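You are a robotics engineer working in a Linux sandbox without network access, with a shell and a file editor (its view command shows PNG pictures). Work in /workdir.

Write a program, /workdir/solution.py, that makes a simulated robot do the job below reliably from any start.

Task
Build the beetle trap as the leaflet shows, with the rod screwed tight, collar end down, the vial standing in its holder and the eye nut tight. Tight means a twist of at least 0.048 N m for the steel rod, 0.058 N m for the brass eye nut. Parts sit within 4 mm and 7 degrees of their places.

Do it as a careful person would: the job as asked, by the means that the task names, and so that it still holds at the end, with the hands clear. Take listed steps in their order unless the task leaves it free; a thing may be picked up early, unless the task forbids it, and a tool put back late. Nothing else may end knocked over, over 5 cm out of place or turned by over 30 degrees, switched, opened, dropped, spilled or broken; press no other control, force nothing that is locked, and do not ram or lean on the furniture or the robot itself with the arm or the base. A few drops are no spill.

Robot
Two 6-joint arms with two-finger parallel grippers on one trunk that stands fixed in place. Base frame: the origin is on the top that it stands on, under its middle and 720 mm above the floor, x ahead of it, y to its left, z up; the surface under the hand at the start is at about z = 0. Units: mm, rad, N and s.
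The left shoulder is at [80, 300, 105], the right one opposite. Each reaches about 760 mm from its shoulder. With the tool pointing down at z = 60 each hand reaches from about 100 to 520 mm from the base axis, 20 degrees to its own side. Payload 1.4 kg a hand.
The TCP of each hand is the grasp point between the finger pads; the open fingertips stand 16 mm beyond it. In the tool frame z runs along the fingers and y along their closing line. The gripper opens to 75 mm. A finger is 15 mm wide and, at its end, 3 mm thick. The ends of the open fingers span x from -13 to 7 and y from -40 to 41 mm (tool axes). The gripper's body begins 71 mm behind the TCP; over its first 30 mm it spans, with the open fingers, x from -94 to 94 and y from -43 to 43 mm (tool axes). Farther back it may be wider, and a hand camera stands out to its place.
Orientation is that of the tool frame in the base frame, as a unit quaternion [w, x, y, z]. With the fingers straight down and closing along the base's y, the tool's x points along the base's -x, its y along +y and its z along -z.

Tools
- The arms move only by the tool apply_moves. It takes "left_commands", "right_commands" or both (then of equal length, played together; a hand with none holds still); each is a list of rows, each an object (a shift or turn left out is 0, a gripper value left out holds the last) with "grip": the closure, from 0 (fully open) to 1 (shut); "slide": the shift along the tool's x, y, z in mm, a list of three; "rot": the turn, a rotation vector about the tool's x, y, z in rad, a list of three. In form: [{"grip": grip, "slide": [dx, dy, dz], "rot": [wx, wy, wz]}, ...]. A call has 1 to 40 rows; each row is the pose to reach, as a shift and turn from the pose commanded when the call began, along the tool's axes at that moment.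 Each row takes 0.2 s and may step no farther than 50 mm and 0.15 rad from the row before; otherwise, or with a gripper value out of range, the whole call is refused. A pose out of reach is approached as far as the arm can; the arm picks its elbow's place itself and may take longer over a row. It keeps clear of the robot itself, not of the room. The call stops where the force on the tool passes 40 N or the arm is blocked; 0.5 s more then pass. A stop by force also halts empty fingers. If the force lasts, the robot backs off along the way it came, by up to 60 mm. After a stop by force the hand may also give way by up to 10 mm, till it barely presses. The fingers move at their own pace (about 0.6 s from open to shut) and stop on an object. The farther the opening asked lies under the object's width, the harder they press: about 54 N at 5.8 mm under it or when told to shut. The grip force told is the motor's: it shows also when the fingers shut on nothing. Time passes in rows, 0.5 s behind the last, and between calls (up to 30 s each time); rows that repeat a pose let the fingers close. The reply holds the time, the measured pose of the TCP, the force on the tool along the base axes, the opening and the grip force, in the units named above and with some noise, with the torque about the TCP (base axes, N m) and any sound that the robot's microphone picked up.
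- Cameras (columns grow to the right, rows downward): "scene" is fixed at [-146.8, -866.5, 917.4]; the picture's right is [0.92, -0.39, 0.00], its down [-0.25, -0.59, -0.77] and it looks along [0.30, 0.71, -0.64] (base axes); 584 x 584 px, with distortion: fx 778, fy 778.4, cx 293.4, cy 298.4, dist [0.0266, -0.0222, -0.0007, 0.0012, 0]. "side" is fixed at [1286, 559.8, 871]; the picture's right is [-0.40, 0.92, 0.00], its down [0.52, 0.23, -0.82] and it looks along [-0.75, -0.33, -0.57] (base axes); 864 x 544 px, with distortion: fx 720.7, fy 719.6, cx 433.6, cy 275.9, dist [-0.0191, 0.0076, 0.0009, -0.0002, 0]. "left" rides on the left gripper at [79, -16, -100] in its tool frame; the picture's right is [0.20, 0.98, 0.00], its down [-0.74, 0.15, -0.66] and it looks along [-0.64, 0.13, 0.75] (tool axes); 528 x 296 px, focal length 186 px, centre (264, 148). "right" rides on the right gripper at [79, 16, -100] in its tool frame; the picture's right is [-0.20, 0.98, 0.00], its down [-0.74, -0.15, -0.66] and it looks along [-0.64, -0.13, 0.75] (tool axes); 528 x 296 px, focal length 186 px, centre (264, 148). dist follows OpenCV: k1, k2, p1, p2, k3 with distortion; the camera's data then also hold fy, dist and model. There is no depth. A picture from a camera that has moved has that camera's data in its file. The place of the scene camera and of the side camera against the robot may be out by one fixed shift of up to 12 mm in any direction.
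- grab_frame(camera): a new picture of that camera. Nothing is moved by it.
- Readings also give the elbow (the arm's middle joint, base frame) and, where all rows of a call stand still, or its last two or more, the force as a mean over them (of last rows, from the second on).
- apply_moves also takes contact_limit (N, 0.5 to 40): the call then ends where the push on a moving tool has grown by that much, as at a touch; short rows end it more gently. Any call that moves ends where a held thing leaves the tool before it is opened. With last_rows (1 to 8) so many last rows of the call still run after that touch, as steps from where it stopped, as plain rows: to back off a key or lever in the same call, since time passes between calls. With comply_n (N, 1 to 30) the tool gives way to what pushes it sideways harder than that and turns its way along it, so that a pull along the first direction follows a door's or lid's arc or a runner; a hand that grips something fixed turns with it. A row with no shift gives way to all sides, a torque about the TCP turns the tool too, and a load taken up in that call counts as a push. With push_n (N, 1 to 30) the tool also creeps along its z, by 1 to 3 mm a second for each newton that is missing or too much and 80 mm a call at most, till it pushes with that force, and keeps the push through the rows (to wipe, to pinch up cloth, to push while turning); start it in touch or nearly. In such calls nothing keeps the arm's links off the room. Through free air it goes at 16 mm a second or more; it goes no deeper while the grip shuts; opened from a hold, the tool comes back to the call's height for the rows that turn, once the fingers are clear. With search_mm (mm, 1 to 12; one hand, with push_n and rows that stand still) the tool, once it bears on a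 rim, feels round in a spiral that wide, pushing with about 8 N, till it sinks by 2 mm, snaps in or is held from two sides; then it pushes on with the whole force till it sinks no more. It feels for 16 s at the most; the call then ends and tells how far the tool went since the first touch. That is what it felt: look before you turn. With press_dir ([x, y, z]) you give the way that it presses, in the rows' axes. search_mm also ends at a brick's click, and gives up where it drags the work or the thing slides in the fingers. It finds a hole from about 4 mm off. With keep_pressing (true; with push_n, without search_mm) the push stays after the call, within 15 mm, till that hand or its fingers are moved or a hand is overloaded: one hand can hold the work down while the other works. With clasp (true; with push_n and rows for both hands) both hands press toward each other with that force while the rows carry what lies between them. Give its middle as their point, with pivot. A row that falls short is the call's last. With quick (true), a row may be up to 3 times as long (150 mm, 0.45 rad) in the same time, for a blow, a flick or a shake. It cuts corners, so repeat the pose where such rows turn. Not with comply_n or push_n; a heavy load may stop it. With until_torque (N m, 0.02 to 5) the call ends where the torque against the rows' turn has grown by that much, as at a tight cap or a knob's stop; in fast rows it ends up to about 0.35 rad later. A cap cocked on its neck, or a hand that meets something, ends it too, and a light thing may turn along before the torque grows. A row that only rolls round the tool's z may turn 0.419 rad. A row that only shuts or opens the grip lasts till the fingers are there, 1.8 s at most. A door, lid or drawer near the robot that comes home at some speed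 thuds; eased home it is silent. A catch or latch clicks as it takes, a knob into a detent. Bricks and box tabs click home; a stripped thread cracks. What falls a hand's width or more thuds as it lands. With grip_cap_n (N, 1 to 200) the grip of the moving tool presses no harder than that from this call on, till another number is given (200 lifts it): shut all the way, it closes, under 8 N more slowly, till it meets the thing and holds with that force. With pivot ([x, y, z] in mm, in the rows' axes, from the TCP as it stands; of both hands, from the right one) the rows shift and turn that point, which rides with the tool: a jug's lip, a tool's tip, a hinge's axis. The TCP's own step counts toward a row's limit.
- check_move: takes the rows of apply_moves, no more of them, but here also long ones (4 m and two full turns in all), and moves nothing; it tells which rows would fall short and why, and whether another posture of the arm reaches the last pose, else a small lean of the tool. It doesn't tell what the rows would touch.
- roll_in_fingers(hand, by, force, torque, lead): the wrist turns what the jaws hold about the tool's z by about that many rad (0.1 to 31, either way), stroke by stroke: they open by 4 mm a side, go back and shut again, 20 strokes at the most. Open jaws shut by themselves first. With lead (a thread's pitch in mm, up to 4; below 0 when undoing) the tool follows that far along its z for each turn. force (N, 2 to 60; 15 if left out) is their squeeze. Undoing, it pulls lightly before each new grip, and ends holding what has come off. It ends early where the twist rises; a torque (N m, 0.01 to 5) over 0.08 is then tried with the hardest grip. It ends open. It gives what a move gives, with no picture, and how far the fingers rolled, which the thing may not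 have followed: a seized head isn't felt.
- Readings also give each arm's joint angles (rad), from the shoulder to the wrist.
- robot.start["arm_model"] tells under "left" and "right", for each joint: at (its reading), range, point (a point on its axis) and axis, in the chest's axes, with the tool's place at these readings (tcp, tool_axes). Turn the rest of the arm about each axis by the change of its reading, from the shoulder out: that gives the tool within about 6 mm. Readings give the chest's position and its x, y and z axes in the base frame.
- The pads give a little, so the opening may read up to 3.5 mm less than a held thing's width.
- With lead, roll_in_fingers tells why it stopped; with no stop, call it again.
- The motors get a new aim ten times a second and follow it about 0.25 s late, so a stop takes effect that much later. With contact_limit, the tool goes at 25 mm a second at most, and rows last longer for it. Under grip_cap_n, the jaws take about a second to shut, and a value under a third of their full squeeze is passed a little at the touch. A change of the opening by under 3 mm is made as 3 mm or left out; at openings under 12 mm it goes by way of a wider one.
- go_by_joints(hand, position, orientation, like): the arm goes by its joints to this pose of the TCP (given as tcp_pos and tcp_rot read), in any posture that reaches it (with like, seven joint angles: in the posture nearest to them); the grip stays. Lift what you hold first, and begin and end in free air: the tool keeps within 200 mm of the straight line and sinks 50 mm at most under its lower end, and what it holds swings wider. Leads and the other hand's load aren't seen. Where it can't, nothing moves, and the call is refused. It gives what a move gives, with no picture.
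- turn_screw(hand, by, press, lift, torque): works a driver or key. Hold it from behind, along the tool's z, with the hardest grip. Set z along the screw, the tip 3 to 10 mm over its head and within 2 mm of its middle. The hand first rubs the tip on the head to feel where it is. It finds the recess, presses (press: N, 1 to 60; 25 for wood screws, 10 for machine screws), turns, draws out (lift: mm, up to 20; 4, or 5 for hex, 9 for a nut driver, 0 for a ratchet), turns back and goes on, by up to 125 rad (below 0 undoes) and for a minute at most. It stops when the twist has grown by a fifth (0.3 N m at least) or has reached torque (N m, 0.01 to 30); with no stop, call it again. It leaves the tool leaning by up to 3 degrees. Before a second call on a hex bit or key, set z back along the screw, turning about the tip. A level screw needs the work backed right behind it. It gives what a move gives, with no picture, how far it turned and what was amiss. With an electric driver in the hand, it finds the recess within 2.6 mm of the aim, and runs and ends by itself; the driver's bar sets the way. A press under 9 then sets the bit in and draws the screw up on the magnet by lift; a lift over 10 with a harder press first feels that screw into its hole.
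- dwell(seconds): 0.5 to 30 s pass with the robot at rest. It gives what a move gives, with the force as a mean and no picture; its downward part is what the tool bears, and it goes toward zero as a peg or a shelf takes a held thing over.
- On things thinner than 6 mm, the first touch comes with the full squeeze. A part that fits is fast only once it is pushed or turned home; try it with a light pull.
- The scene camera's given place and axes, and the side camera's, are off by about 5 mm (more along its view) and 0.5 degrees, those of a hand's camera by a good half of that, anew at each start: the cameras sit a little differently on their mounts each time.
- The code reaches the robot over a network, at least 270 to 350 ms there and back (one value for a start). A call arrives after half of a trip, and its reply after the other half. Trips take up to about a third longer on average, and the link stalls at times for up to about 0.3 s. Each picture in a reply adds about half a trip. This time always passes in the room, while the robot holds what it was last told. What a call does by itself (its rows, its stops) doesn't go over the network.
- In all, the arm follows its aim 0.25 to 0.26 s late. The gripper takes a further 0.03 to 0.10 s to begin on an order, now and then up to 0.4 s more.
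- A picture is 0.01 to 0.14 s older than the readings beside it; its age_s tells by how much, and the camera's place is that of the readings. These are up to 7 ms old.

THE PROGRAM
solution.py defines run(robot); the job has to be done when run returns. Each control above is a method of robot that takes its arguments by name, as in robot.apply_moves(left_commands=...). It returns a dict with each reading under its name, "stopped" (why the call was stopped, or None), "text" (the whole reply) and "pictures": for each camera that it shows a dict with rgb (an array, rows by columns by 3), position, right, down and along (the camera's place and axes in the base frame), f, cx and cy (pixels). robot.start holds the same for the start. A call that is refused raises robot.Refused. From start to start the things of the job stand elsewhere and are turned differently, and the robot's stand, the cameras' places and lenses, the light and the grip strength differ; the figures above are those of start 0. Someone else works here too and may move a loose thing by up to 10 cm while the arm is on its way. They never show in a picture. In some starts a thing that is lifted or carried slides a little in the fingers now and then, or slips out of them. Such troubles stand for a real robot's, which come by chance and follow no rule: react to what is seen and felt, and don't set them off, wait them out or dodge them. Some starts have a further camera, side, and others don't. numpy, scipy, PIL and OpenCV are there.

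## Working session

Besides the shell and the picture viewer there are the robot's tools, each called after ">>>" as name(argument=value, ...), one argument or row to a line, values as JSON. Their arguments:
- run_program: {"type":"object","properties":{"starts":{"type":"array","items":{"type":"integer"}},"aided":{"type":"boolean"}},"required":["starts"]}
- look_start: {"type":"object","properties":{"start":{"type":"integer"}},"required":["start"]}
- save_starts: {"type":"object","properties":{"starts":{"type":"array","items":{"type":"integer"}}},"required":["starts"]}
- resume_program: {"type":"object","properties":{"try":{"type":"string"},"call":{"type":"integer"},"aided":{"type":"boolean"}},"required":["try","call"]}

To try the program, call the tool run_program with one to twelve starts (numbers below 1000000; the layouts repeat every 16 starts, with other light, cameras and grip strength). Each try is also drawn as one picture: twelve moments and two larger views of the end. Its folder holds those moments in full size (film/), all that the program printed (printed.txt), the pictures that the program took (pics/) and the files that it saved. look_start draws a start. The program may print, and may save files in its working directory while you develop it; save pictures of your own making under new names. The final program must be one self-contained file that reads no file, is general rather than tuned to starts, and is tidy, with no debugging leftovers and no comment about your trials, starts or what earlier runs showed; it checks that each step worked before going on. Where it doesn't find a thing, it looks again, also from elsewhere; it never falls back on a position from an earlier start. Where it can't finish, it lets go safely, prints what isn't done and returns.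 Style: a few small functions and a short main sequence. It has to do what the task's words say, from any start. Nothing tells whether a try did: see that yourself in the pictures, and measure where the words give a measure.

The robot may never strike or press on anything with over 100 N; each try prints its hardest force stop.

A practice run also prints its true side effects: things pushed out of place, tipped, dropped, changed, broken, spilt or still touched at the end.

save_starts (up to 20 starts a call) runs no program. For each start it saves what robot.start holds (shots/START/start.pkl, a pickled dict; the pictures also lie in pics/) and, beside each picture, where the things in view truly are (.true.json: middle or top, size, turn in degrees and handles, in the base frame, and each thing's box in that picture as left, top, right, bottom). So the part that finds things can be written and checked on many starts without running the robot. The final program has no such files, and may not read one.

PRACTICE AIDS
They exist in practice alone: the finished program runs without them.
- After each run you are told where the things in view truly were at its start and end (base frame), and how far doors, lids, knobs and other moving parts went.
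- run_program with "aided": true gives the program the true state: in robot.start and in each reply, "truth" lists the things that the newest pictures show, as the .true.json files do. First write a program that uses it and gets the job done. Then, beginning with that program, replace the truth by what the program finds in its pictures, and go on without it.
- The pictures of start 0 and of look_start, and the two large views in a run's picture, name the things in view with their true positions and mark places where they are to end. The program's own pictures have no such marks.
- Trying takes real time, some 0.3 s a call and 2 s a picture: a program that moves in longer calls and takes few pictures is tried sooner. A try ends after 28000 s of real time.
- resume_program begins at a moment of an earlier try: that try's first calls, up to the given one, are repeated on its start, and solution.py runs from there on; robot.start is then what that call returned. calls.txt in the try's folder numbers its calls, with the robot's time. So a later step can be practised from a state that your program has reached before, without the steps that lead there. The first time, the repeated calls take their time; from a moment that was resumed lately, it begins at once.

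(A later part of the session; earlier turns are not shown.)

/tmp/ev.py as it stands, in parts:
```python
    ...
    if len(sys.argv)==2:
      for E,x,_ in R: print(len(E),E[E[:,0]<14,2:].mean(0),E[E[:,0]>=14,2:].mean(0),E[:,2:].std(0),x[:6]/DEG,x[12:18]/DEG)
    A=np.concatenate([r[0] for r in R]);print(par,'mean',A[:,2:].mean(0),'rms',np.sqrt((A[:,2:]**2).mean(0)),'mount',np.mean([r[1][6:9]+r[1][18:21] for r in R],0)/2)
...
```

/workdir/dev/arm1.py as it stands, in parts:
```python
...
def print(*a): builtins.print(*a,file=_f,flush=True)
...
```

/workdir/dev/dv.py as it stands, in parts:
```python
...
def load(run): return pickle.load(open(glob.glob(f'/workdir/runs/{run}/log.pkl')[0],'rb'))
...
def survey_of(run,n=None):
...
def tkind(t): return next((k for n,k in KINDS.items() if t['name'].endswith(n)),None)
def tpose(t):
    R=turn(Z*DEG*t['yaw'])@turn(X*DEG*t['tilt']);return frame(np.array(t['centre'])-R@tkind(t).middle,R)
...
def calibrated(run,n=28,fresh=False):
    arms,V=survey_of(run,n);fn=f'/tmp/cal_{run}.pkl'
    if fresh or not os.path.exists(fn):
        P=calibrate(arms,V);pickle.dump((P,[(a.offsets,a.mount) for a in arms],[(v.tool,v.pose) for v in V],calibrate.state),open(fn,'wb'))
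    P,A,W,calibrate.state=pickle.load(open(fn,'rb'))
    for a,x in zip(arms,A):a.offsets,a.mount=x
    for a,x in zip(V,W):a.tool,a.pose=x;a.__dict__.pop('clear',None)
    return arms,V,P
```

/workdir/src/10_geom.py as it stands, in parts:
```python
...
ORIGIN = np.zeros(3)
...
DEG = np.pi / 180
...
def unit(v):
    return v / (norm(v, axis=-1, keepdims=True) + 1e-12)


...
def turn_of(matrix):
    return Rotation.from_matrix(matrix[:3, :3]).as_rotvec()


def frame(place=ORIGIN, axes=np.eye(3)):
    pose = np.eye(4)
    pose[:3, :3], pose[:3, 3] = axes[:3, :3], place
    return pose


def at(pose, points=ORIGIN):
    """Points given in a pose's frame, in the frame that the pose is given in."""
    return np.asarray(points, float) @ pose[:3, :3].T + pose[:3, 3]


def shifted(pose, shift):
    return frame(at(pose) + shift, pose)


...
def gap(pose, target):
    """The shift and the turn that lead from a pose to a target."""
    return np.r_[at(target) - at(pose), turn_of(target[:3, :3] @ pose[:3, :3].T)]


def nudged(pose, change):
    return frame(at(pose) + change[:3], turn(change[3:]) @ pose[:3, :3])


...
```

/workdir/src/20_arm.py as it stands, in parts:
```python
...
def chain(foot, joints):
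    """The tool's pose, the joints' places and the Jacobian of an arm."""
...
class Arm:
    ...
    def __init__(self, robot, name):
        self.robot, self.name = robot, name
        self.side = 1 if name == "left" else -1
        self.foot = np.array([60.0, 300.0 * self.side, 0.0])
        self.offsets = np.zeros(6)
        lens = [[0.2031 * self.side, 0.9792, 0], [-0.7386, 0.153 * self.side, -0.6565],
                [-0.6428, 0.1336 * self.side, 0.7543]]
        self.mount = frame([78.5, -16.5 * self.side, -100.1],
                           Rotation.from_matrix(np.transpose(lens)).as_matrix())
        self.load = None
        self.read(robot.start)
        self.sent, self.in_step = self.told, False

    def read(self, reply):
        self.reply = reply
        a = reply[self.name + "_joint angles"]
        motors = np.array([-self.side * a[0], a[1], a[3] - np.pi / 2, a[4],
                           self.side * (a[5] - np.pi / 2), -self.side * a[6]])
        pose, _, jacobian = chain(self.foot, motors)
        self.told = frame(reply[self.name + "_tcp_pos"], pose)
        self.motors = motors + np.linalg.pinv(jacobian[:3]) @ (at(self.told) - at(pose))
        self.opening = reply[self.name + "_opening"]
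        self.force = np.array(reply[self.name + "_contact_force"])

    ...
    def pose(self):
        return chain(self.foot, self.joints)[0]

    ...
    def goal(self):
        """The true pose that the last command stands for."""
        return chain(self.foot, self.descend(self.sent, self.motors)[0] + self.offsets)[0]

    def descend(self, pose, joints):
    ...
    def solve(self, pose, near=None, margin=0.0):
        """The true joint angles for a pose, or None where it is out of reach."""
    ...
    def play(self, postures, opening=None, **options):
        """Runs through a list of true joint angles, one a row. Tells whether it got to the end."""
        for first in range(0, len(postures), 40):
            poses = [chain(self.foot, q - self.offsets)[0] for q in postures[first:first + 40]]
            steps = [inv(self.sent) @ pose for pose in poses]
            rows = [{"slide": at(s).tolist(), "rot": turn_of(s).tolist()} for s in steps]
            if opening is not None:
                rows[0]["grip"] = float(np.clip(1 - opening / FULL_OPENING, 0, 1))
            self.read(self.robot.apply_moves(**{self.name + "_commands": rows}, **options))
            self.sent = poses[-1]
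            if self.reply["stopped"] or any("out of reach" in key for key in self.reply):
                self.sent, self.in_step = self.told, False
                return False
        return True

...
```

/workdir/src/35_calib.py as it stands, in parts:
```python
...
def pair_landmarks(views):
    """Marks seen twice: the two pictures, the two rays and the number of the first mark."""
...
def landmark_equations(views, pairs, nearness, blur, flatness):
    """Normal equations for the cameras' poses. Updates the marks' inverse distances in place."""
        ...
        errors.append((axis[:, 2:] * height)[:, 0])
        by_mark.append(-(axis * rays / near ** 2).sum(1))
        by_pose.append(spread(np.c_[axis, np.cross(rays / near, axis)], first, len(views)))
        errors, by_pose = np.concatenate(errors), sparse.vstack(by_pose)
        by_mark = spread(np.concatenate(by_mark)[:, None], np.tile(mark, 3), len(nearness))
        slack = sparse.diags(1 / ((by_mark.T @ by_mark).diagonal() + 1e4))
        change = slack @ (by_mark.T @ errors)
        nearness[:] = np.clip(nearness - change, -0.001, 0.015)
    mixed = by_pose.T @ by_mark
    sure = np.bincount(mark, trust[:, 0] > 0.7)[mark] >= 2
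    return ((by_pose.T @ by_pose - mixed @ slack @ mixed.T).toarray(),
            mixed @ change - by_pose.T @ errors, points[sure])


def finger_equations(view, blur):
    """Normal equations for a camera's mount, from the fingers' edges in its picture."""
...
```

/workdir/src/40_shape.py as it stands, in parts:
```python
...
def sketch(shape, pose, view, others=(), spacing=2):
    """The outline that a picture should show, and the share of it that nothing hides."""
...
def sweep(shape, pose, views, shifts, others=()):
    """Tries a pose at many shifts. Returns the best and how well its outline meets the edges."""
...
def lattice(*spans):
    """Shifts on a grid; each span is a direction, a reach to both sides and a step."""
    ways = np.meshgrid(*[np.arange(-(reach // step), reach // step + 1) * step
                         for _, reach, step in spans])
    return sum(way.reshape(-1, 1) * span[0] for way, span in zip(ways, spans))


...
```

```bash
cd /workdir && cat > /tmp/a.py <<'E'
from dv import *
import dv
for s in (2,4):
    dv.pair_landmarks=lambda V:pickle.load(open(f'/tmp/pairs_{s}_.pkl','rb'))
    dv.PLAY=.01;dv.FW=100
    arms,V,P=calibrated(f'007_start{s}',fresh=True)
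    T={(t['name'],tuple(t['centre'])):t for v in V for t in v.truth};A=[];B=[]
    for t in T.values():
        k=tkind(t)
        if k in(CUP,FUNNEL,ROOF,STRAINER,HOLDER,SPACER):
            p=tpose(t);W=[v for v in V if norm(at(p)-at(v.pose))<450 and sketch(k,p,v)[2]>.8]
            if len(W)<3: continue
            q,sc=sweep(k,p,W,lattice((X,26,2),(Y,26,2),(Z,9,3)))
            q,sc=fit(k,q,W,[10,10,10,.001,.001,.1]);A.append(at(q));B.append(at(p));print(k.name,len(W),at(p),at(q)-at(p),round(sc,2))
    A=np.array(A);B=np.array(B);a=A-A.mean(0);b=B-B.mean(0);R=Rotation.align_vectors(b,a)[0].as_matrix();sc=norm(b)/norm(a)
    print('scale',sc,turn_of(R)/DEG,(a@R.T*sc-b).std(0))
    for v in V:
        p=frame((at(v.pose)-A.mean(0))@R.T*sc+B.mean(0),R@v.pose[:3,:3])
        print(v.motors/DEG,(v.arm.descend(p@inv(v.arm.mount),v.motors)[0]-v.motors)/DEG)
E
./py /tmp/a.py
```

```text
cup 5 [296.  97.   0.] [  4.27 -10.32   1.98] 0.66
strainer 4 [ 113.  -106.     0.5] [-6.9  -1.64  3.02] 0.79
spacer 8 [286.09 -86.07   8.  ] [-5.19 -9.72  1.98] 0.86
spacer 8 [ 286.91 -129.95    8.  ] [-7.25 -9.95  1.92] 0.85
funnel 4 [365. 302.   8.] [ 13.35 -13.3    2.67] 0.64
spacer 4 [ 302.   -330.11    0.  ] [-17.35 -10.21   2.17] 0.85
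funnel 4 [434. 423.   8.] [ 18.89 -17.63   1.93] 0.68
holder 5 [ 505.92 -300.53    5.49] [-13.99 -20.32  -5.27] 0.55
roof 8 [ 430.   -135.      7.25] [ -9.9  -16.69   4.45] 0.56
scale 0.9991035881542699 [-0.25 -0.72  2.74] [1.02 0.27 2.  ]
[-0.05  0.32  7.89 71.97  0.19 -0.12] [ 0.4   2.35 -1.54  2.62 -0.81  3.55]
[-8.58 -4.26 13.2  71.37  1.42 56.1 ] [ 0.99  2.27 -1.38  2.39 -0.92  4.29]
[-11.51 -19.64  26.81  73.02   1.89 106.28] [ 0.97  2.36 -0.63  1.48 -0.46  4.1 ]
[ 4.72 10.2  -0.12 64.96  1.2  40.11] [-0.04  2.62 -2.53  3.43 -0.86  3.25]
[ 15.71  10.23   0.5   64.64  -1.49 -44.12] [-0.68  2.41 -2.15  3.14 -0.88  2.58]
[  49.7   -10.36   19.68   70.59   -1.61 -104.91] [-2.33  1.73 -0.27  1.99 -1.1   0.98]
[ 52.77  -2.17  10.91  71.22  -1.3  -52.32] [-2.01  1.6  -0.47  2.63 -1.27  1.04]
[59.99 -8.11 15.54 72.46 -0.3  -0.11] [-2.28  1.3   0.19  2.42 -1.23  0.83]
[ 44.77 -11.72  19.55  72.4    1.69  59.47] [-1.41  2.05 -0.62  2.31 -1.24  1.5 ]
[40.09  8.65 11.56 38.16  0.21  0.17] [-0.99  2.37 -1.78  3.14 -1.01  1.88]
[45.37 -2.92 -8.94 59.97 -0.39  0.18] [-1.31  1.59 -0.18  2.52 -0.61  1.78]
[ 23.64  -2.31   4.28  47.77  49.33 -42.11] [-0.5   2.33 -1.36  3.31 -1.05  2.05]
[ 38.    -4.01  11.06  33.86 -39.88  28.83] [-1.24  2.18 -0.69  1.65 -0.22  1.43]
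[ -0.66 -13.38   5.17  66.45   0.34  -0.59] [ 0.53  1.79 -0.18  1.76 -1.13  3.5 ]
[ 0.19 -0.02  8.3  71.38 -0.21  0.  ] [-1.83 -4.14  4.11 -3.97  3.5   3.1 ]
[  8.63  -4.62  13.47  71.13  -1.17 -56.2 ] [-1.31 -3.86  3.61 -3.59  3.2   3.68]
[  11.6   -19.55   26.6    72.95   -2.09 -106.21] [-0.61 -3.74  2.76 -2.93  3.1   4.27]
[ -4.37  10.38  -0.27  65.27  -1.68 -39.88] [-2.15 -3.89  4.3  -4.44  3.85  2.72]
[-15.51   9.8    0.68  64.55   1.22  44.41] [-2.12 -3.93  4.38 -4.6   3.79  2.47]
[-49.78 -10.21  19.9   70.31   1.55 105.31] [-4.5  -2.3   1.73 -3.69  4.84  0.29]
[-52.83  -2.14  11.13  71.01   1.27  52.31] [-4.13 -2.32  2.16 -3.97  4.88  0.76]
[-60.07  -8.55  15.86  72.64   0.21   0.01] [-5.19 -2.21  1.84 -3.72  5.24 -0.22]
[-44.62 -11.56  19.48  72.28  -1.85 -59.48] [-5.34 -2.87  2.12 -3.6   5.15 -0.16]
[-40.03   8.38  11.82  37.97  -0.23  -0.41] [-3.79 -2.56  2.72 -4.1   5.46  1.81]
[-44.98  -3.01  -8.16  59.35  -0.22  -0.11] [-4.34 -2.97  2.81 -3.91  6.29  1.46]
[-23.84  -1.81   3.88  48.41 -49.2   42.29] [-2.95 -3.94  3.94 -5.54  5.03  1.44]
[-38.17  -4.14  10.82  34.13  39.87 -28.88] [-3.58 -2.6   2.1  -2.27  5.73  1.67]
[  0.11 -14.04   6.01  66.21   0.12  -0.12] [-1.68 -4.15  3.3  -3.15  3.68  2.92]
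cup 7 [294. 119.   0.] [-17.37   7.02   2.8 ] 0.44
strainer 4 [142.   -3.    0.5] [-14.8    5.52   3.11] 0.59
spacer 6 [249.09  37.06   0.  ] [-16.12   6.98   2.52] 0.51
funnel 4 [149. 191.   0.] [-17.25   3.54   4.53] 0.49
spacer 10 [301.9   28.05   0.  ] [-16.06   8.14   2.16] 0.52
funnel 4 [315. 384.   8.] [-22.15   4.64   2.16] 0.57
spacer 3 [ 230.91 -187.94    8.  ] [-12.63   8.63   2.74] 0.49
holder 4 [ 525.48 -266.43    0.  ] [-11.56  13.62  -2.02] 0.49
roof 8 [414.   -19.     7.25] [-18.86  10.27   4.69] 0.43
scale 1.0082129500684924 [-0.15 -0.48 -0.97] [1.06 0.29 1.36]
[ 0.44 -0.1   7.88 72.14 -0.27  0.41] [-2.1   1.49 -1.33  1.94  4.27  0.87]
[-8.58 -4.41 13.28 71.6   1.43 55.93] [-1.97  1.69 -1.46  1.69  4.38  1.06]
[-11.41 -19.38  26.3   73.17   1.87 106.52] [-1.78  1.77 -1.22  1.24  4.47  1.13]
[ 4.56 10.3   0.05 65.02  1.41 40.27] [-2.18  1.66 -1.85  2.48  4.31  1.12]
[ 15.64  10.22   0.48  64.86  -1.19 -44.29] [-2.56  1.14 -1.01  2.05  4.36  0.72]
[  49.42  -10.24   19.75   70.43   -1.49 -105.48] [-3.5   0.16  0.45  1.77  4.2  -0.24]
[ 52.82  -2.21  11.15  71.1   -1.4  -52.6 ] [-3.08 -0.11  0.77  1.74  4.27  0.23]
[60.1  -8.35 15.79 72.21 -0.3   0.  ] [-3.05 -0.1   0.8   1.99  4.03  0.13]
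[ 44.92 -11.66  19.6   72.16   1.59  59.88] [-2.79  0.44  0.11  1.99  4.1  -0.09]
[40.2   8.32 11.69 38.2  -0.13  0.11] [-2.39  0.44  0.25  1.91  4.84  0.57]
[45.1  -3.44 -8.   59.56 -0.12  0.  ] [-2.6   0.37  0.28  2.06  4.95  0.65]
[ 24.05  -2.43   4.56  47.6   49.07 -41.83] [-2.47  1.5  -1.25  3.77  4.82  0.07]
[ 38.12  -3.86  10.66  34.76 -39.9   29.11] [-2.51  0.49  0.58  0.52  5.32  0.21]
[ -0.01 -14.21   6.35  65.99   0.1    0.11] [-2.07  1.34 -0.69  1.41  4.68  0.99]
[-0.07 -0.03  7.79 72.61 -0.19  0.01] [-0.54  3.74 -2.62  3.73  0.18  2.51]
[  8.73  -4.32  13.18  71.52  -1.41 -55.97] [-1.07  3.61 -1.98  2.89  0.07  1.98]
[  11.65  -19.25   26.29   73.03   -2.06 -106.22] [-1.62  4.05 -1.49  2.1  -0.09  1.51]
[ -4.53   9.95   0.41  64.74  -1.4  -40.1 ] [-0.05  3.89 -3.54  4.32  0.27  2.76]
[-15.66  10.22   0.48  64.74   1.23  44.19] [ 0.8   3.72 -3.19  4.13 -0.05  3.58]
[-49.53 -10.03  19.31  70.81   1.6  105.2 ] [ 3.28  2.67 -0.49  2.57  0.08  6.16]
[-53.04  -1.78  10.8   70.89   1.24  52.19] [ 2.77  2.47 -0.75  3.2   0.58  5.7 ]
[-59.9   -8.06  15.63  72.32   0.39   0.11] [ 2.97  2.26 -0.24  3.19  0.45  5.94]
[-44.98 -11.46  19.41  72.56  -1.3  -59.88] [ 2.1   3.2  -1.16  3.15  0.6   5.47]
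[-40.19   8.26  12.18  37.7    0.14  -0.11] [ 1.44  3.49 -2.32  4.04 -0.2   4.62]
[-45.21  -3.14  -8.36  59.78   0.12  -0.17] [ 1.82  2.55 -0.56  3.29 -0.24  4.7 ]
[-23.69  -2.24   4.51  47.84 -49.32  42.28] [ 0.74  3.88 -2.42  4.63  0.07  4.32]
[-38.12  -3.73  10.67  34.28  39.88 -28.88] [ 1.6   3.36 -1.3   2.1  -0.71  5.01]
[ -0.   -13.69   5.13  66.71   0.18   0.11] [-0.64  3.29 -1.55  3.05  0.41  2.44]
```

```bash
cd /workdir && python3 - <<'E'
s=open('/tmp/a.py').read()
s=s.replace(";print(k.name,len(W),at(p),at(q)-at(p),round(sc,2))","").replace("STRAINER,HOLDER,","STRAINER,").replace("ROOF,","")
s=s[:s.index("        print(v.motors/DEG")]+'''        r=chain(v.arm.foot,v.motors)[0];g=gap(r,p@inv(v.arm.mount));print(at(r).round(),g[:3].round(1),(g[3:]/DEG).round(1),(g[3:]@r[:3,:3]/DEG).round(1))
    st=arms[0].robot.start;print(st['chest position'],st['chest axes'],st['arm_model']['left'])
'''
s=s.replace("(2,4)","(2,)")
open('/tmp/a.py','w').write(s)
E
./py /tmp/a.py
```

```text
scale 0.9993186479904008 [-0.06 -0.24  2.77] [0.42 0.29 0.27]
[ 330. -300.  149.] [-2.1  1.8 -4.3] [-0.1  3.9 -3.2] [0.7 3.9 3.1]
[ 331. -300.  149.] [ 0.9  3.3 -5.3] [ 0.3  3.8 -3.3] [3.6 1.4 3.4]
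[ 300. -300.  149.] [ 1.8  1.1 -7.7] [ 0.9  3.7 -3.1] [ 3.5 -1.4  3.2]
[ 404. -240.  141.] [ 0.1 -1.4 -5.8] [-0.2  4.  -3.4] [3.1 2.5 3.4]
[ 405. -239.  139.] [-2.5 -6.8 -6. ] [-1.   3.6 -3.3] [-2.1  3.3  3.1]
[ 275. -119.  151.] [  6.3 -16.6  -7.2] [-3.   2.  -3.4] [-3.8  0.   3.2]
[ 258. -103.  150.] [  4.9 -16.4  -4.4] [-3.4  1.9 -3.2] [-2.5  3.3  2.9]
[177. -99. 150.] [  6.1 -15.4  -4.3] [-3.7  1.6 -3.2] [1.1 4.  3.1]
[ 197. -104.  150.] [ 4.5 -9.4 -5.4] [-3.2  2.5 -3. ] [3.9 1.1 3. ]
[365. -43. 110.] [  2.6  -9.6 -10.4] [-2.2  3.4 -3.1] [1.2 4.  2.9]
[315. -43. 269.] [  4.8 -10.2 -13.8] [-2.1  3.7 -3. ] [1.2 4.1 3. ]
[350. -56. 243.] [  2.6  -5.6 -13.5] [-2.1  5.8 -2.2] [-0.9  2.7  5.9]
[ 422. -132.  228.] [  6.6  -7.3 -14.5] [-0.7  2.6 -2.1] [2.4 2.5 0.1]
[ 342. -303.  229.] [ -1.    1.3 -10.8] [ 1.   3.8 -3. ] [0.8 3.8 3.1]
[331. 300. 149.] [-0.8  3.6  1.2] [ 4.2 -3.5 -4.1] [-3.4 -3.5  4.8]
[331. 301. 150.] [-3.9  3.8 -0.9] [ 4.5 -2.7 -4.2] [ 0.9 -4.6  5. ]
[301. 300. 150.] [-3.8  4.4  0.1] [ 4.8 -2.6 -4.1] [ 4.2 -2.3  4.9]
[403. 241. 141.] [-1.5 -0.3  1.2] [ 4.2 -3.9 -3.6] [-0.4 -4.9  4.8]
[405. 240. 140.] [ 2.  -1.4  6.4] [ 3.2 -4.6 -3.4] [-4.9 -0.3  4.3]
[275. 118. 149.] [  0.7 -13.4  10. ] [-0.2 -5.9 -3.7] [-3.   4.6  4.3]
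[258. 103. 149.] [  1.7 -11.5   6.4] [-0.3 -5.9 -3.8] [-5.4  0.6  4.5]
[175. 101. 150.] [ -0.8 -10.2   2.6] [-1.2 -5.9 -3.8] [-3.8 -4.   4.6]
[198. 103. 150.] [-2.7 -7.3  0.5] [ 0.4 -6.1 -4.1] [ 1.5 -5.3  4.9]
[364.  43. 111.] [-2.6 -9.6  7.7] [ 1.7 -6.1 -2.2] [-3.2 -3.6  4.7]
[316.  43. 266.] [-3.4 -6.7 10. ] [ 1.  -6.3 -1. ] [-3.2 -3.7  4.2]
[350.  55. 241.] [-0.2 -6.8  3.5] [ 1.3 -7.3 -0.3] [-3.5  0.7  6.6]
[422. 131. 230.] [-9.3 -3.6 13.4] [ 2.6 -3.7  0.1] [-1.1 -4.1  1.7]
[339. 301. 227.] [-2.4  4.2  6.1] [ 4.8 -3.5 -2.1] [-3.  -3.5  4.3]
[0.1, -0.2, 105.0] [[1.0, 0.0, 0.0], [0.0, 1.0, 0.0], [0.0, 0.0, 1.0]] {'at': [0.00681, 0.44506, 0.0, 1.33971, 1.3844, 1.56818, 0.00908], 'range': [[-2.58309, 3.01942], [-1.53589, 2.05949], [0.0, 0.0], [0.03491, 3.05433], [-1.53589, 1.53589], [0.03491, 3.10669], [-2.05949, 2.05949]], 'point': [[60.0, 300.0, -40.9], [80.0, 299.8, 0.0], [80.0, 299.8, 0.0], [193.7, 299.1, 238.3], [445.8, 297.3, 244.9], [483.3, 297.1, 169.9], [442.8, 297.3, 135.7]], 'axis': [[0.0, 0.0, -1.0], [0.0068, 1.0, 0.0], [0.0, 0.0, 0.0], [0.0068, 1.0, 0.0], [0.0068, 1.0, 0.0], [0.9996, -0.0068, -0.0276], [0.0276, 0.0025, 0.9996]], 'slides': [False, False, False, False, False, False, False], 'tcp': [395.2, 296.9, 5.9], 'tool_axes': [[-0.9996, -0.0022, 0.0276], [-0.0022, 1.0, -0.0024], [-0.0276, -0.0025, -0.9996]]}
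```

```bash
cd /workdir && python3 - <<'E'
s=open('src/35_calib.py').read()
s=s[:s.index("FW=3;")]+'''FW=3;GW=.3;PLAY=.002;BOARD=8;FOOT=3
def calibrate(arms, views):
    """Finds the joints' offsets, the cameras' mounts and the arms' feet. Returns room points."""
    pairs = pair_landmarks(views)
    nearness = np.full(pairs[-1].max() + 1, 0.002)
    doubt = np.r_[np.tile(np.repeat([0.03, 0.04, 2.5, 0.004, FOOT], 3), 2),
                  np.full(6 * len(views), PLAY)]
    state = np.zeros(len(doubt))
    for blur in (8, 6, 4, 3, 2, 2, 1.5, 1, 1, 0.7, 0.7, 0.5, 0.5, 0.5):
        matrix, vector = np.diag(doubt ** -2), -state / doubt ** 2
        slopes = np.zeros((len(views), 6, len(state)))
        for n, view in enumerate(views):
            arm, k = view.arm, 15 * arms.index(view.arm)
            jacobian = chain(arm.foot, view.motors + arm.offsets)[2]
            jacobian[:3] += np.cross(jacobian[3:].T, at(view.pose) - at(view.tool)).T
            slopes[n, :, k:k + 6] = slopes[n, :, 30 + 6 * n:36 + 6 * n] = jacobian
            slopes[n, :3, k:k + 6] -= chain(arm.foot, arm.home + arm.offsets)[2][:3]
            slopes[n, :, k + 6:k + 12] = np.kron(np.eye(2), view.tool[:3, :3])
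            slopes[n, :3, k + 12:k + 15] = np.eye(3)
            square, pull = finger_equations(view, max(blur, 0.8))
            matrix[k + 6:k + 12, k + 6:k + 12] += square
            vector[k + 6:k + 12] += pull
        slopes = slopes.reshape(-1, len(state))
        square, pull, points = landmark_equations(views, pairs, nearness, blur / views[0].focal,
                                                  4 * blur)
        state += np.linalg.solve(matrix + slopes.T @ square @ slopes, vector + slopes.T @ pull)
        for arm, own in zip(arms, state[:30].reshape(2, 15)):
            arm.correct(own[:6].copy(), own[6:12], own[12:])
        for view, play in zip(views, state[30:].reshape(-1, 6)):
            view.tool = chain(view.arm.foot, view.motors + view.arm.offsets + play)[0]
            view.pose = view.tool @ view.arm.mount
    calibrate.state=state  #D
    return points
'''
open('src/35_calib.py','w').write(s)
s=open('src/20_arm.py').read()
old=s[s.index("        self.foot = np.array"):s.index("    def read(")]
new='''        self.stand = np.array([60.0, 300.0 * self.side, 0.0])
        self.load = None
        self.read(robot.start)
        self.home, self.sent, self.in_step = self.motors, self.told, False
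        self.correct(np.zeros(6), np.zeros(6), ORIGIN)

    def correct(self, offsets, mount_error, shift):
        lens = [[0.2031 * self.side, 0.9792, 0], [-0.7386, 0.153 * self.side, -0.6565],
                [-0.6428, 0.1336 * self.side, 0.7543]]
        lens = Rotation.from_matrix(np.transpose(lens)).as_matrix()
        self.mount = nudged(frame([78.5, -16.5 * self.side, -100.1], lens), mount_error)
        self.offsets = offsets
        self.foot = (at(chain(self.stand, self.home)[0]) + shift
                     - at(chain(ORIGIN, self.home + offsets)[0]))

'''
s=s.replace(old,new)
s=s.replace("chain(self.foot, motors)","chain(self.stand, motors)").replace("chain(self.foot, q - self.offsets)","chain(self.stand, q - self.offsets)")
s=s.replace("        return chain(self.foot, self.descend(self.sent, self.motors)[0] + self.offsets)[0]","        motors = self.descend(shifted(self.sent, self.foot - self.stand), self.motors)[0]\n        return chain(self.foot, motors + self.offsets)[0]")
open('src/20_arm.py','w').write(s)
s=open('dev/dv.py').read()
s=s.replace("(a.offsets,a.mount)","(a.offsets,a.mount,a.foot)").replace("a.offsets,a.mount=x","a.offsets,a.mount,a.foot=x")
open('dev/dv.py','w').write(s)
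s=open('/tmp/ev.py').read()
s=s.replace("x[12:18]/DEG","x[15:21]/DEG,x[12:15],x[27:30]").replace("[18:21]","[21:24]").replace("FUNNEL,ROOF,","FUNNEL,")
open('/tmp/ev.py','w').write(s)
E
./py /tmp/ev.py ""; ./py /tmp/ev.py "PLAY=.001" "PLAY=.004" "FOOT=1" "FOOT=10" "FW=100" "FW=100,FOOT=1" "GW=3"
```

```text
10 [ 0.32  0.38 -0.15] [ 1.31 -2.9  -1.91] [3.33 1.61 4.  ] [-0.2  -0.05  0.44  0.9   0.34  4.27] [-0.87  0.07  0.31 -0.19  3.06 -2.07] [-0.33 -1.43 -1.42] [ 0.33  1.43 -2.56]
10 [1.33 0.1  1.46] [ 0.37 -1.85 -0.95] [1.35 2.67 3.87] [ 0.26  0.17  0.75  0.61 -1.09  2.38] [ 0.15  0.14  1.1  -0.39 -0.85  2.97] [ 0.09 -1.63 -3.44] [-0.09  1.63 -2.93]
10 [ 0.21 -0.2  -1.33] [ 0.77 -3.95 -0.2 ] [3.62 1.81 3.45] [-1.17 -0.54  0.08 -3.01  3.84  3.39] [ 0.05 -0.59  0.78  3.81 -0.51  3.02] [-0.32 -1.9  -0.55] [ 0.32  1.9  -1.22]
12 [-0.26  4.68 -1.97] [-1.65  0.86 -1.96] [1.04 3.13 2.63] [ 0.28 -0.18  0.98 -1.02 -1.92 -3.82] [ 0.4   0.21  0.41  0.01 -1.55 -2.51] [ 0.22 -1.9  -4.73] [-0.22  1.9  -4.17]
16 [ 1.32 -1.5   1.77] [ 1.92 -2.97  0.33] [2.07 2.1  3.5 ] [-0.13  0.12  0.74  4.7   0.07  2.9 ] [-1.01  0.04  1.17  1.58  4.38  2.09] [-0.21 -2.32 -2.5 ] [ 0.21  2.32 -0.7 ]
9 [ 2.84  5.74 -4.1 ] [ 0.65 -1.11 -1.2 ] [1.88 2.7  2.71] [ 0.03  0.26  0.14 -2.04 -0.92  1.51] [ 0.4   0.17  0.37  0.07 -1.12 -2.49] [ 0.19 -1.2  -2.81] [-0.19  1.2  -2.19]
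15 [-1.22  4.44 -1.25] [ 2.02 -0.16 -0.6 ] [2.62 2.69 2.76] [ 0.52 -0.08  0.28 -1.01 -1.92 -1.14] [-0.21 -0.12  0.78  0.62  0.85 -0.95] [-0.   -1.77 -3.48] [ 0.    1.77 -2.8 ]
10 [  2.2    1.68 -10.06] [ 1.43 -3.   -7.53] [2.91 2.45 2.95] [-0.08 -0.66  0.17 -0.42  0.39 -1.25] [ 0.25 -0.63  0.56  2.88 -0.2   1.17] [-0.06 -2.25 -7.98] [ 0.06  2.25 -6.75]
9 [ 0.59  2.92 -3.24] [-0.91 -1.89 -0.82] [1.14 2.8  1.15] [ 0.28 -0.46  1.75 -1.11 -1.26  0.42] [ 0.37  0.14  0.28 -1.74 -0.66  1.09] [ 0.17 -2.5  -1.99] [-0.17  2.5  -2.75]
10 [ 1.65  3.07 -2.51] [-0.05  1.13  0.04] [1.72 1.97 2.18] [-0.08  0.26  0.88  2.79 -0.16 -2.27] [ 0.18  0.11  0.93 -1.34 -0.38 -0.11] [-0.27 -1.43 -1.98] [ 0.27  1.43 -2.39]
7 [ 2.74  2.71 -0.8 ] [-1.39 -3.94  1.79] [2.09 3.59 2.44] [-0.33  0.08  0.83 -1.39  0.97 -2.63] [ 0.18 -0.06  0.54 -2.5  -0.35  2.36] [-0.08 -1.94 -3.13] [ 0.08  1.94 -2.85]
14 [-1.33 -2.59 -0.34] [ 0.12 -1.41 -2.23] [1.68 2.45 2.08] [ 0.3  -0.07  0.48  0.27 -1.82  0.63] [-0.26 -0.22  0.81 -2.89  0.86  2.04] [ 0.05 -1.34 -5.02] [-0.05  1.34 -4.23]
 mean [ 0.55 -0.9  -1.33] rms [2.48 3.3  3.85] mount [-0.47 -0.22 -1.51]
PLAY=.001 mean [ 0.3  -0.85 -0.89] rms [2.37 3.33 3.76] mount [-0.31 -0.22 -1.8 ]
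PLAY=.004 mean [ 0.77 -0.93 -1.66] rms [2.58 3.43 3.98] mount [-0.53 -0.22 -1.4 ]
FOOT=1 mean [ 0.55 -0.6   0.53] rms [2.37 3.32 3.39] mount [-0.46 -0.22 -1.5 ]
FOOT=10 mean [ 0.24 -1.08 -3.76] rms [2.56 3.49 5.94] mount [-0.47 -0.23 -1.52]
FW=100 mean [ 0.6  -0.76  1.01] rms [2.66 3.54 3.62] mount [-0.46 -0.22 -1.52]
FW=100,FOOT=1 mean [ 0.58 -0.72  1.38] rms [2.5  3.54 3.79] mount [-0.44 -0.22 -1.53]
GW=3 mean [ 0.67 -1.05 -1.44] rms [2.53 3.39 3.78] mount [-0.62 -0.26 -1.52]
```

```bash
cd /workdir && cat > /tmp/a.py <<'E'
from dv import *
import dv,inspect
from multiprocessing import Pool
src=open('/workdir/src/35_calib.py').read().replace("    mixed = by_pose.T","    landmark_equations.cost=(trust**2).sum()\n    mixed = by_pose.T")
exec(src,dv.__dict__)
def one(s):
    pr=pickle.load(open(f'/tmp/pairs_{s}_.pkl','rb'));dv.PLAY=.005;dv.FW=100
    dv.finger_equations=lambda v,b:(0,0)
    def cost(x):
        def w(r):
            u=r[:,:2]/r[:,2:];u=(u-x[2:4]/186.4)/(1+(x[0]+x[1]*np.array([1,-1]))/186.4)*(1+x[4]*.002*(u*u).sum(1,keepdims=True));return unit(np.c_[u,np.ones(len(u))])
        dv.pair_landmarks=lambda V:(pr[0],pr[1],w(pr[2]),w(pr[3]),pr[4])
        dv.calibrate(*survey_of(f'007_start{s}'));return dv.landmark_equations.cost
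    c=cost(np.zeros(5));o=[]
    for e in np.eye(5):
        a,b=cost(-e),cost(e);o.append((a-b)/2/(a+b-2*c))
    return np.array(o)
with Pool(2) as p: print(np.array(p.map(one,range(8))))
E
time ./py /tmp/a.py
```

```text
[[ 0.12 -0.02  0.07  0.11 -0.06]
 [-0.02 -0.01 -0.06  0.03 -0.06]
 [ 0.03 -0.01  0.02  0.03  0.15]
 [ 0.07  0.02 -0.02 -0.07 -0.09]
 [ 0.07 -0.02 -0.06 -0.03 -0.03]
 [ 0.07 -0.03  0.03  0.08 -0.05]
 [ 0.09 -0.   -0.05  0.04 -0.07]
 [ 0.17 -0.03 -0.04 -0.01 -0.05]]
real	1m8.948s
user	1m58.606s
sys	0m11.429s
```

```bash
cd /workdir && cat > /tmp/a.py <<'E'
from dv import *
import dv
from multiprocessing import Pool
def one(s):
    dv.pair_landmarks=lambda V:pickle.load(open(f'/tmp/pairs_{s}_.pkl','rb'))
    dv.PLAY=.01;dv.FW=100
    arms,V=survey_of(f'007_start{s}');calibrate(arms,V)
    T={(t['name'],tuple(t['centre'])):t for v in V for t in v.truth};A=[];B=[]
    for t in T.values():
        k=tkind(t)
        if k in(CUP,FUNNEL,STRAINER,SPACER,VIAL) and t['tilt']==0:
            p=tpose(t);p[2,3]=round(p[2,3]/8)*8;W=[v for v in V if norm(at(p)-at(v.pose))<450 and sketch(k,p,v)[2]>.8]
            if len(W)<3: continue
            q,sc=sweep(k,p,W,lattice((X,8,2),(Y,8,2),(Z,9,3)))
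            q,sc=fit(k,q,W,[10,10,10,.001,.001,.1])
            if sc>.4:A.append(at(q));B.append(at(p))
    A=np.array(A);B=np.array(B);a=A-A.mean(0);b=B-B.mean(0);R=Rotation.align_vectors(b,a)[0].as_matrix();sc=norm(b)/norm(a)
    print(s,len(A),'scale %.4f'%sc,turn_of(R)/DEG,(B-A).mean(0),(a@R.T*sc-b).std(0))
    return [(v.side,v.motors,frame((at(v.pose)-A.mean(0))@R.T*sc+B.mean(0),R@v.pose[:3,:3]),v.arm.home,v.arm.mount) for v in V]
with Pool(2) as p: pickle.dump(p.map(one,range(12)),open('/tmp/true.pkl','wb'))
E
./py /tmp/a.py; cat > /tmp/b.py <<'E'
from dv import *
D=pickle.load(open('/tmp/true.pkl','rb'))
G=[d[k:k+14] for d in D for k in(0,14)]
w=np.array([1,1,1,400,400,400.])
def build(g,feat,loc):
    A=[];B=[];y=[];prev=g[0][3]
    for side,q,cam,home,mount in g:
        T,P,J=chain(np.array([60,300.*side,0]),q);c=T@mount;J[:3]+=np.cross(J[3:].T,at(c)-at(T)).T
        y.append(gap(c,cam)*w);Jo=J.copy();Jo[:3]-=chain(ORIGIN,home)[2][:3]
        lever=np.cross(at(T,[-44,0,-100])-P,-Z);lever=(lever*J[3:].T).sum(1)
        F=dict(sag=J[:,1:5]*lever[1:5]/300*DEG,dir=J*np.tanh((q-prev)/.01)*DEG,gain=J*(q-home)*DEG,footy=np.eye(6)[:,:3]*[1,side,1],
               tilt=np.array([np.r_[np.cross(a,at(c)-P[0]),a] for a in(X,Y)]).T*DEG,mount=np.kron(np.eye(2),T[:3,:3])*[1,side,1,DEG*side,DEG,DEG*side])
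        A.append(np.concatenate([Jo*.03,np.eye(6)[:,:3]*2,np.kron(np.eye(2),T[:3,:3])*np.repeat([.5,.002],3)]+[F[k]*v for k,v in loc.items()],1)*w[:,None])
        B.append(np.concatenate([np.zeros((6,1))]+[F[k] for k in feat],1)*w[:,None]);prev=q
    return map(np.concatenate,(A,B,y))
for feat,loc in [((),{}),(('sag',),{}),(('dir',),{}),(('gain',),{}),(('sag','dir'),{}),(('sag','dir','footy','mount'),{}),(('sag','dir'),dict(gain=1)),(('sag','dir'),dict(dir=.1)),(('sag','dir'),dict(tilt=.5)),(('sag','dir'),dict(sag=1))]:
    H=0;b=0;S=[]
    for g in G:
        A,B,y=build(g,feat,loc);K=inv(A.T@A+.5*np.eye(A.shape[1]))@A.T;M=np.eye(len(y))-A@K;H=H+B.T@M@B;b=b+B.T@M@y;S.append((M,B,y,K))
    x=np.linalg.solve(H+.01*np.eye(len(b)),b);r=np.concatenate([(M@(y-B@x)).reshape(-1,6)/w for M,B,y,K in S])
    print(feat,loc,'res',np.median(abs(r),0)*1.48/[1,1,1,DEG,DEG,DEG],x[1:],'loc',(np.std([K@(y-B@x) for M,B,y,K in S],0))[15:]*sum(loc.values()))
E
./py /tmp/b.py
```

```text
0 7 scale 1.0055 [-0.1  -0.74 -0.03] [-0.09  0.66 -2.97] [0.2  0.32 0.23]
1 7 scale 1.0033 [ 0.03 -0.92  0.  ] [ 0.04 -0.69 -3.11] [0.37 0.38 0.3 ]
6 8 scale 1.0050 [ 0.06 -0.6   0.01] [-0.5  -0.78 -1.98] [0.53 0.45 0.63]
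7 6 scale 1.0047 [ 0.06 -0.19 -0.12] [-1.28  0.45 -0.5 ] [0.36 0.51 0.64]
10 8 scale 1.0033 [ 0.12 -0.57  0.05] [-0.33 -0.06 -2.53] [0.35 0.33 0.4 ]
11 7 scale 1.0037 [ 0.04 -0.7   0.04] [-0.64  0.32 -1.54] [0.37 0.32 0.37]
2 8 scale 1.0090 [-0.05 -0.22 -0.25] [-0.23  1.38 -1.95] [0.39 0.33 0.12]
3 7 scale 1.0071 [ 0.17 -0.61  0.1 ] [ 0.15 -2.44 -2.31] [0.5  0.39 0.3 ]
4 8 scale 1.0050 [-0.03 -0.68  0.11] [-0.99  1.34 -1.81] [0.36 0.18 0.34]
5 7 scale 1.0052 [ 0.06 -0.46  0.02] [-0.39 -0.46 -2.27] [0.22 0.52 0.07]
8 6 scale 1.0068 [-0.01 -1.02 -0.05] [-0.02 -0.71 -2.21] [0.42 0.37 0.19]
9 5 scale 1.0074 [ 0.01 -0.65 -0.13] [-1.1  -3.77 -2.39] [0.47 0.56 0.11]
() {} res [0.6  0.63 0.82 0.35 0.21 0.19] [] loc []
('sag',) {} res [0.56 0.61 0.77 0.33 0.18 0.19] [0.05 0.52 0.49 0.27] loc []
('dir',) {} res [0.56 0.54 0.87 0.35 0.2  0.15] [-0.08  0.02  0.    0.01 -0.09 -0.06] loc []
('gain',) {} res [0.5  0.61 0.83 0.31 0.18 0.17] [ 0.01 -0.07  0.06 -0.45 -0.03 -0.06] loc []
('sag', 'dir') {} res [0.53 0.54 0.91 0.32 0.19 0.15] [ 0.07  0.54  0.55 -0.16 -0.08  0.03  0.04  0.05 -0.09 -0.04] loc []
('sag', 'dir', 'footy', 'mount') {} res [0.52 0.5  0.91 0.32 0.18 0.15] [ 0.03  0.86  0.34 -0.36 -0.07  0.04  0.05  0.06 -0.11 -0.05  1.31  1.16  2.38  0.95 -0.49  0.44 -0.06  0.19  0.17] loc []
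('sag', 'dir') {'gain': 1} res [0.5  0.52 0.88 0.31 0.17 0.12] [ 0.07  0.42 -1.06 -2.77 -0.08  0.01  0.03  0.12 -0.1  -0.04] loc [0.1  0.13 0.16 0.11 0.11 0.04]
('sag', 'dir') {'dir': 0.1} res [0.54 0.54 0.88 0.32 0.19 0.13] [ 0.07  0.54  0.55 -0.16 -0.08  0.03  0.04  0.05 -0.09 -0.04] loc [0.03 0.02 0.02 0.03 0.03 0.03]
('sag', 'dir') {'tilt': 0.5} res [0.38 0.47 0.48 0.08 0.08 0.1 ] [ 0.53  0.02  0.75  1.76 -0.11 -0.03  0.01 -0.01 -0.05 -0.04] loc [0.17 0.26]
('sag', 'dir') {'sag': 1} res [0.51 0.57 0.86 0.32 0.18 0.14] [ 0.07  0.54  0.55 -0.16 -0.08  0.03  0.04  0.05 -0.09 -0.04] loc [0.14 0.25 0.25 0.49]
```

```bash
cd /workdir && python3 - <<'E'
s=open('/tmp/b.py').read()
a=s.index("for feat,loc in");b=s.index("\n",a)
s=s[:a]+"for feat,loc in [(('tilt',),{}),(('tilt',),dict(tilt=.3)),(('tilt','dir'),dict(tilt=.3)),(('tilt','sag'),dict(tilt=.3)),(('tilt','footy'),dict(tilt=.3)),(('tilt','mount'),dict(tilt=.3)),(('tilt','dir','sag','footy'),dict(tilt=.3)),(('tilt','dir','sag','footy','mount'),dict(tilt=.3)),(('tilt','dir','gain','footy','mount'),dict(tilt=.3)),(('tilt','dir','sag','footy','mount'),dict(tilt=.3,gain=.3,dir=.1))]:"+s[b:]
s+='''
for M,B,y,K in S[:8]: print((K@(y-B@x))[6:17]*np.repeat([2,.5,.1,.3],3)[:11])
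'''
open('/tmp/b.py','w').write(s)
E
./py /tmp/b.py
```

```text
('tilt',) {} res [0.52 0.61 0.57 0.17 0.16 0.18] [-0.  -0.7] loc []
('tilt',) {'tilt': 0.3} res [0.48 0.55 0.5  0.14 0.13 0.18] [ 0.01 -0.69] loc [0.19 0.25]
('tilt', 'dir') {'tilt': 0.3} res [0.45 0.48 0.48 0.12 0.11 0.11] [ 0.01 -0.72 -0.09 -0.01 -0.03 -0.06 -0.1  -0.07] loc [0.2  0.25]
('tilt', 'sag') {'tilt': 0.3} res [0.43 0.59 0.47 0.09 0.09 0.18] [ 0.01 -0.78  0.46  0.09  0.78  1.51] loc [0.17 0.26]
('tilt', 'footy') {'tilt': 0.3} res [0.49 0.59 0.5  0.14 0.13 0.18] [ 0.01 -0.7  -0.06  0.5  -3.93] loc [0.18 0.25]
('tilt', 'mount') {'tilt': 0.3} res [0.52 0.52 0.48 0.14 0.14 0.18] [ 0.01 -0.68  1.05  0.07  0.66 -0.11  0.07  0.24] loc [0.19 0.25]
('tilt', 'dir', 'sag', 'footy') {'tilt': 0.3} res [0.37 0.5  0.45 0.08 0.08 0.1 ] [ 0.01 -0.81 -0.11 -0.03  0.   -0.02 -0.05 -0.04  0.49 -0.24  0.99  1.81 -0.24  0.25 -2.97] loc [0.17 0.25]
('tilt', 'dir', 'sag', 'footy', 'mount') {'tilt': 0.3} res [0.42 0.43 0.45 0.07 0.08 0.1 ] [ 0.01 -0.81 -0.11 -0.02  0.01 -0.01 -0.06 -0.04  0.48 -0.31  1.07  1.78 -0.41  0.4  -2.93  0.83 -0.5   0.43 -0.12 -0.02 -0.03] loc [0.17 0.25]
('tilt', 'dir', 'gain', 'footy', 'mount') {'tilt': 0.3} res [0.39 0.42 0.47 0.08 0.09 0.1 ] [ 0.01 -0.79 -0.1  -0.02  0.01  0.03 -0.06 -0.04 -0.    0.31 -0.27 -0.48 -0.25 -0.01  0.25  0.33 -5.37  0.83 -0.45  0.63 -0.14 -0.01 -0.03] loc [0.17 0.25]
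('tilt', 'dir', 'sag', 'footy', 'mount') {'tilt': 0.3, 'gain': 0.3, 'dir': 0.1} res [0.41 0.42 0.46 0.07 0.07 0.09] [ 0.01 -0.8  -0.1  -0.02  0.01 -0.01 -0.06 -0.04  0.47 -0.32  0.94  1.8  -0.41  0.38 -3.08  0.84 -0.49  0.45 -0.12 -0.01 -0.03] loc [0.41 0.59 0.23 0.23 0.24 0.21 0.18 0.11 0.18 0.15 0.11 0.18 0.19 0.23]
[ 0.84 -0.1  -0.92  0.27 -0.03  0.24 -0.01 -0.09 -0.   -0.21 -0.25]
[-0.05  0.24 -0.79 -0.35  0.37 -0.01  0.    0.01 -0.01 -0.01 -0.02]
[ 1.13 -0.26 -2.21 -0.13  0.04  0.19  0.03  0.06  0.01 -0.03 -0.32]
[-0.16 -0.6  -1.76 -0.28  0.13 -0.08 -0.01 -0.02 -0.   -0.04 -0.2 ]
[-0.51  0.28  1.64 -0.07  0.12  0.1  -0.02 -0.01 -0.    0.11  0.32]
[ 0.09  1.07  2.07 -0.06 -0.11  0.14  0.04 -0.07  0.03 -0.51  0.48]
[ 0.82 -1.18 -0.95 -0.03 -0.05  0.41  0.04  0.03 -0.01  0.07 -0.2 ]
[-0.52 -0.9   1.76 -0.06  0.13  0.03  0.01 -0.01 -0.03  0.28  0.17]
```

```bash
cd /workdir && python3 - <<'E'
s=open('/tmp/b.py').read()
s=s.replace("               tilt=","               rot=np.array([np.r_[np.cross(a,at(c)-at(T)),a] for a in(X,Y,Z)]).T*DEG,shear=np.array([np.r_[np.cross(a,at(T)-at(chain(P[0],home)[0])),0*a] for a in(X,Y)]).T*DEG,\n               tilt=")
s=s.replace("np.cross(a,at(c)-P[0])","np.cross(a,at(c)-at(chain(P[0],home)[0]))")
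a=s.index("for feat,loc in");b=s.index("\n",a)
s=s[:a]+"for feat,loc in [(('tilt','dir','sag'),{}),(('rot','shear','dir','sag'),{}),(('rot','shear','dir','sag'),dict(tilt=.3)),(('rot','shear','dir','sag'),dict(rot=.3)),(('rot','shear','dir','sag'),dict(rot=.3,shear=.3)),(('tilt','dir','sag','footy','mount'),dict(tilt=.3))]:"+s[b:]
s=s[:s.index("for M,B,y,K in S[:8]")]+'''
Q=np.array([K@(y-B@x) for M,B,y,K in S])*np.r_[[.03/DEG]*6,np.repeat([2,.5,.1,.3],3)[:11]]
print(Q.mean(0),Q.std(0));print(np.corrcoef(Q.T)[-2:]);print(Q[:,-2:].reshape(-1,4).T)
'''
open('/tmp/b.py','w').write(s)
E
./py /tmp/b.py
```

```text
('tilt', 'dir', 'sag') {} res [0.4  0.51 0.56 0.12 0.09 0.11] [-0.   -0.81 -0.11 -0.02  0.   -0.02 -0.05 -0.03  0.39 -0.13  1.    1.82] loc []
('rot', 'shear', 'dir', 'sag') {} res [0.4  0.52 0.56 0.12 0.09 0.11] [-0.01 -0.81  0.01  0.01 -0.78 -0.11 -0.02  0.   -0.02 -0.05 -0.03  0.37 -0.14  1.02  1.82] loc []
('rot', 'shear', 'dir', 'sag') {'tilt': 0.3} res [0.39 0.51 0.46 0.08 0.08 0.1 ] [ 0.   -0.81  0.01  0.03 -0.75 -0.11 -0.02  0.   -0.02 -0.05 -0.04  0.36 -0.16  1.02  1.76] loc [0.17 0.26]
('rot', 'shear', 'dir', 'sag') {'rot': 0.3} res [0.42 0.5  0.57 0.08 0.08 0.1 ] [ 0.   -0.81  0.01  0.02 -0.77 -0.11 -0.01  0.   -0.02 -0.06 -0.04  0.36 -0.14  0.97  1.75] loc [0.15 0.24 0.1 ]
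('rot', 'shear', 'dir', 'sag') {'rot': 0.3, 'shear': 0.3} res [0.38 0.53 0.42 0.07 0.08 0.1 ] [ 0.   -0.81  0.01  0.02 -0.77 -0.11 -0.01  0.   -0.02 -0.06 -0.04  0.36 -0.14  0.97  1.75] loc [0.33 0.52 0.19 0.34 0.4 ]
('tilt', 'dir', 'sag', 'footy', 'mount') {'tilt': 0.3} res [0.4  0.43 0.46 0.08 0.08 0.1 ] [ 0.01 -0.81 -0.11 -0.02  0.01 -0.01 -0.06 -0.04  0.48 -0.31  1.07  1.78 -2.04  0.34  1.7   0.83 -0.5   0.42 -0.12 -0.02 -0.03] loc [0.17 0.26]
[-0.06 -0.03  0.59 -0.25  0.04  0.46 -0.01 -0.12  0.01  0.    0.04  0.    0.   -0.   -0.    0.   -0.  ] [0.47 0.27 0.34 1.93 1.73 2.26 0.59 1.   0.78 0.19 0.12 0.22 0.02 0.04 0.01 0.17 0.26]
[[ 0.78  0.1   0.17  0.29 -0.78 -0.33 -0.19 -0.43  0.19  0.01  0.06 -0.16 -0.12  0.19 -0.35  1.   -0.13]
 [-0.26 -0.63 -0.28  0.01  0.16  0.05  0.21  0.18 -0.09 -0.34 -0.12 -0.13 -0.24 -0.24  0.13 -0.13  1.  ]]
[[-0.21 -0.03  0.09  0.06 -0.31  0.1  -0.01  0.04 -0.05 -0.07 -0.02 -0.01]
 [-0.26 -0.34  0.31 -0.19  0.1   0.04 -0.14  0.4  -0.66  0.03  0.19 -0.09]
 [-0.02 -0.03 -0.47  0.26  0.26  0.08  0.22 -0.12 -0.12  0.03  0.19  0.15]
 [-0.02 -0.23  0.48  0.17 -0.21  0.23  0.17  0.4  -0.2   0.01 -0.1  -0.1 ]]
```

```bash
cd /workdir && python3 - <<'E'
s=open('/tmp/b.py').read()
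s=s.replace("F=dict(sag=","F=dict(sag2=J[:,[1,3,4]]*lever[[1,3,4]]/300*DEG,s5=J[:,[4]]*np.tanh(lever[4]/5)*DEG,s6=J[:,[5]]*T[2,1]*DEG,sag=")
a=s.index("for feat,loc in");b=s.index("\n",a)
s=s[:a]+"for feat,loc in [(('tilt','dir','sag2','footy'),dict(tilt=.3)),(('tilt','dir','sag2','s5','s6','footy'),dict(tilt=.3)),(('tilt','dir','sag2','footy','mount'),dict(tilt=.3))]:"+s[b:]
s=s[:s.index("Q=np.array")]
open('/tmp/b.py','w').write(s)
E
./py /tmp/b.py
```

```text
('tilt', 'dir', 'sag2', 'footy') {'tilt': 0.3} res [0.38 0.49 0.47 0.08 0.08 0.1 ] [ 0.01 -0.8  -0.11 -0.02  0.   -0.01 -0.05 -0.04  0.45  0.82  1.79 -1.07  0.21  2.35] loc [0.17 0.26]
('tilt', 'dir', 'sag2', 's5', 's6', 'footy') {'tilt': 0.3} res [0.38 0.49 0.47 0.07 0.08 0.1 ] [ 0.01 -0.81 -0.11 -0.02  0.01 -0.01 -0.05 -0.04  0.44  0.81  0.72  0.11  0.01 -1.06  0.21  2.35] loc [0.17 0.26]
('tilt', 'dir', 'sag2', 'footy', 'mount') {'tilt': 0.3} res [0.4  0.43 0.48 0.08 0.08 0.1 ] [ 0.01 -0.8  -0.1  -0.02  0.01 -0.01 -0.06 -0.04  0.43  0.87  1.78 -1.04  0.36  2.62  0.8  -0.5   0.52 -0.12 -0.01 -0.03] loc [0.17 0.26]
```

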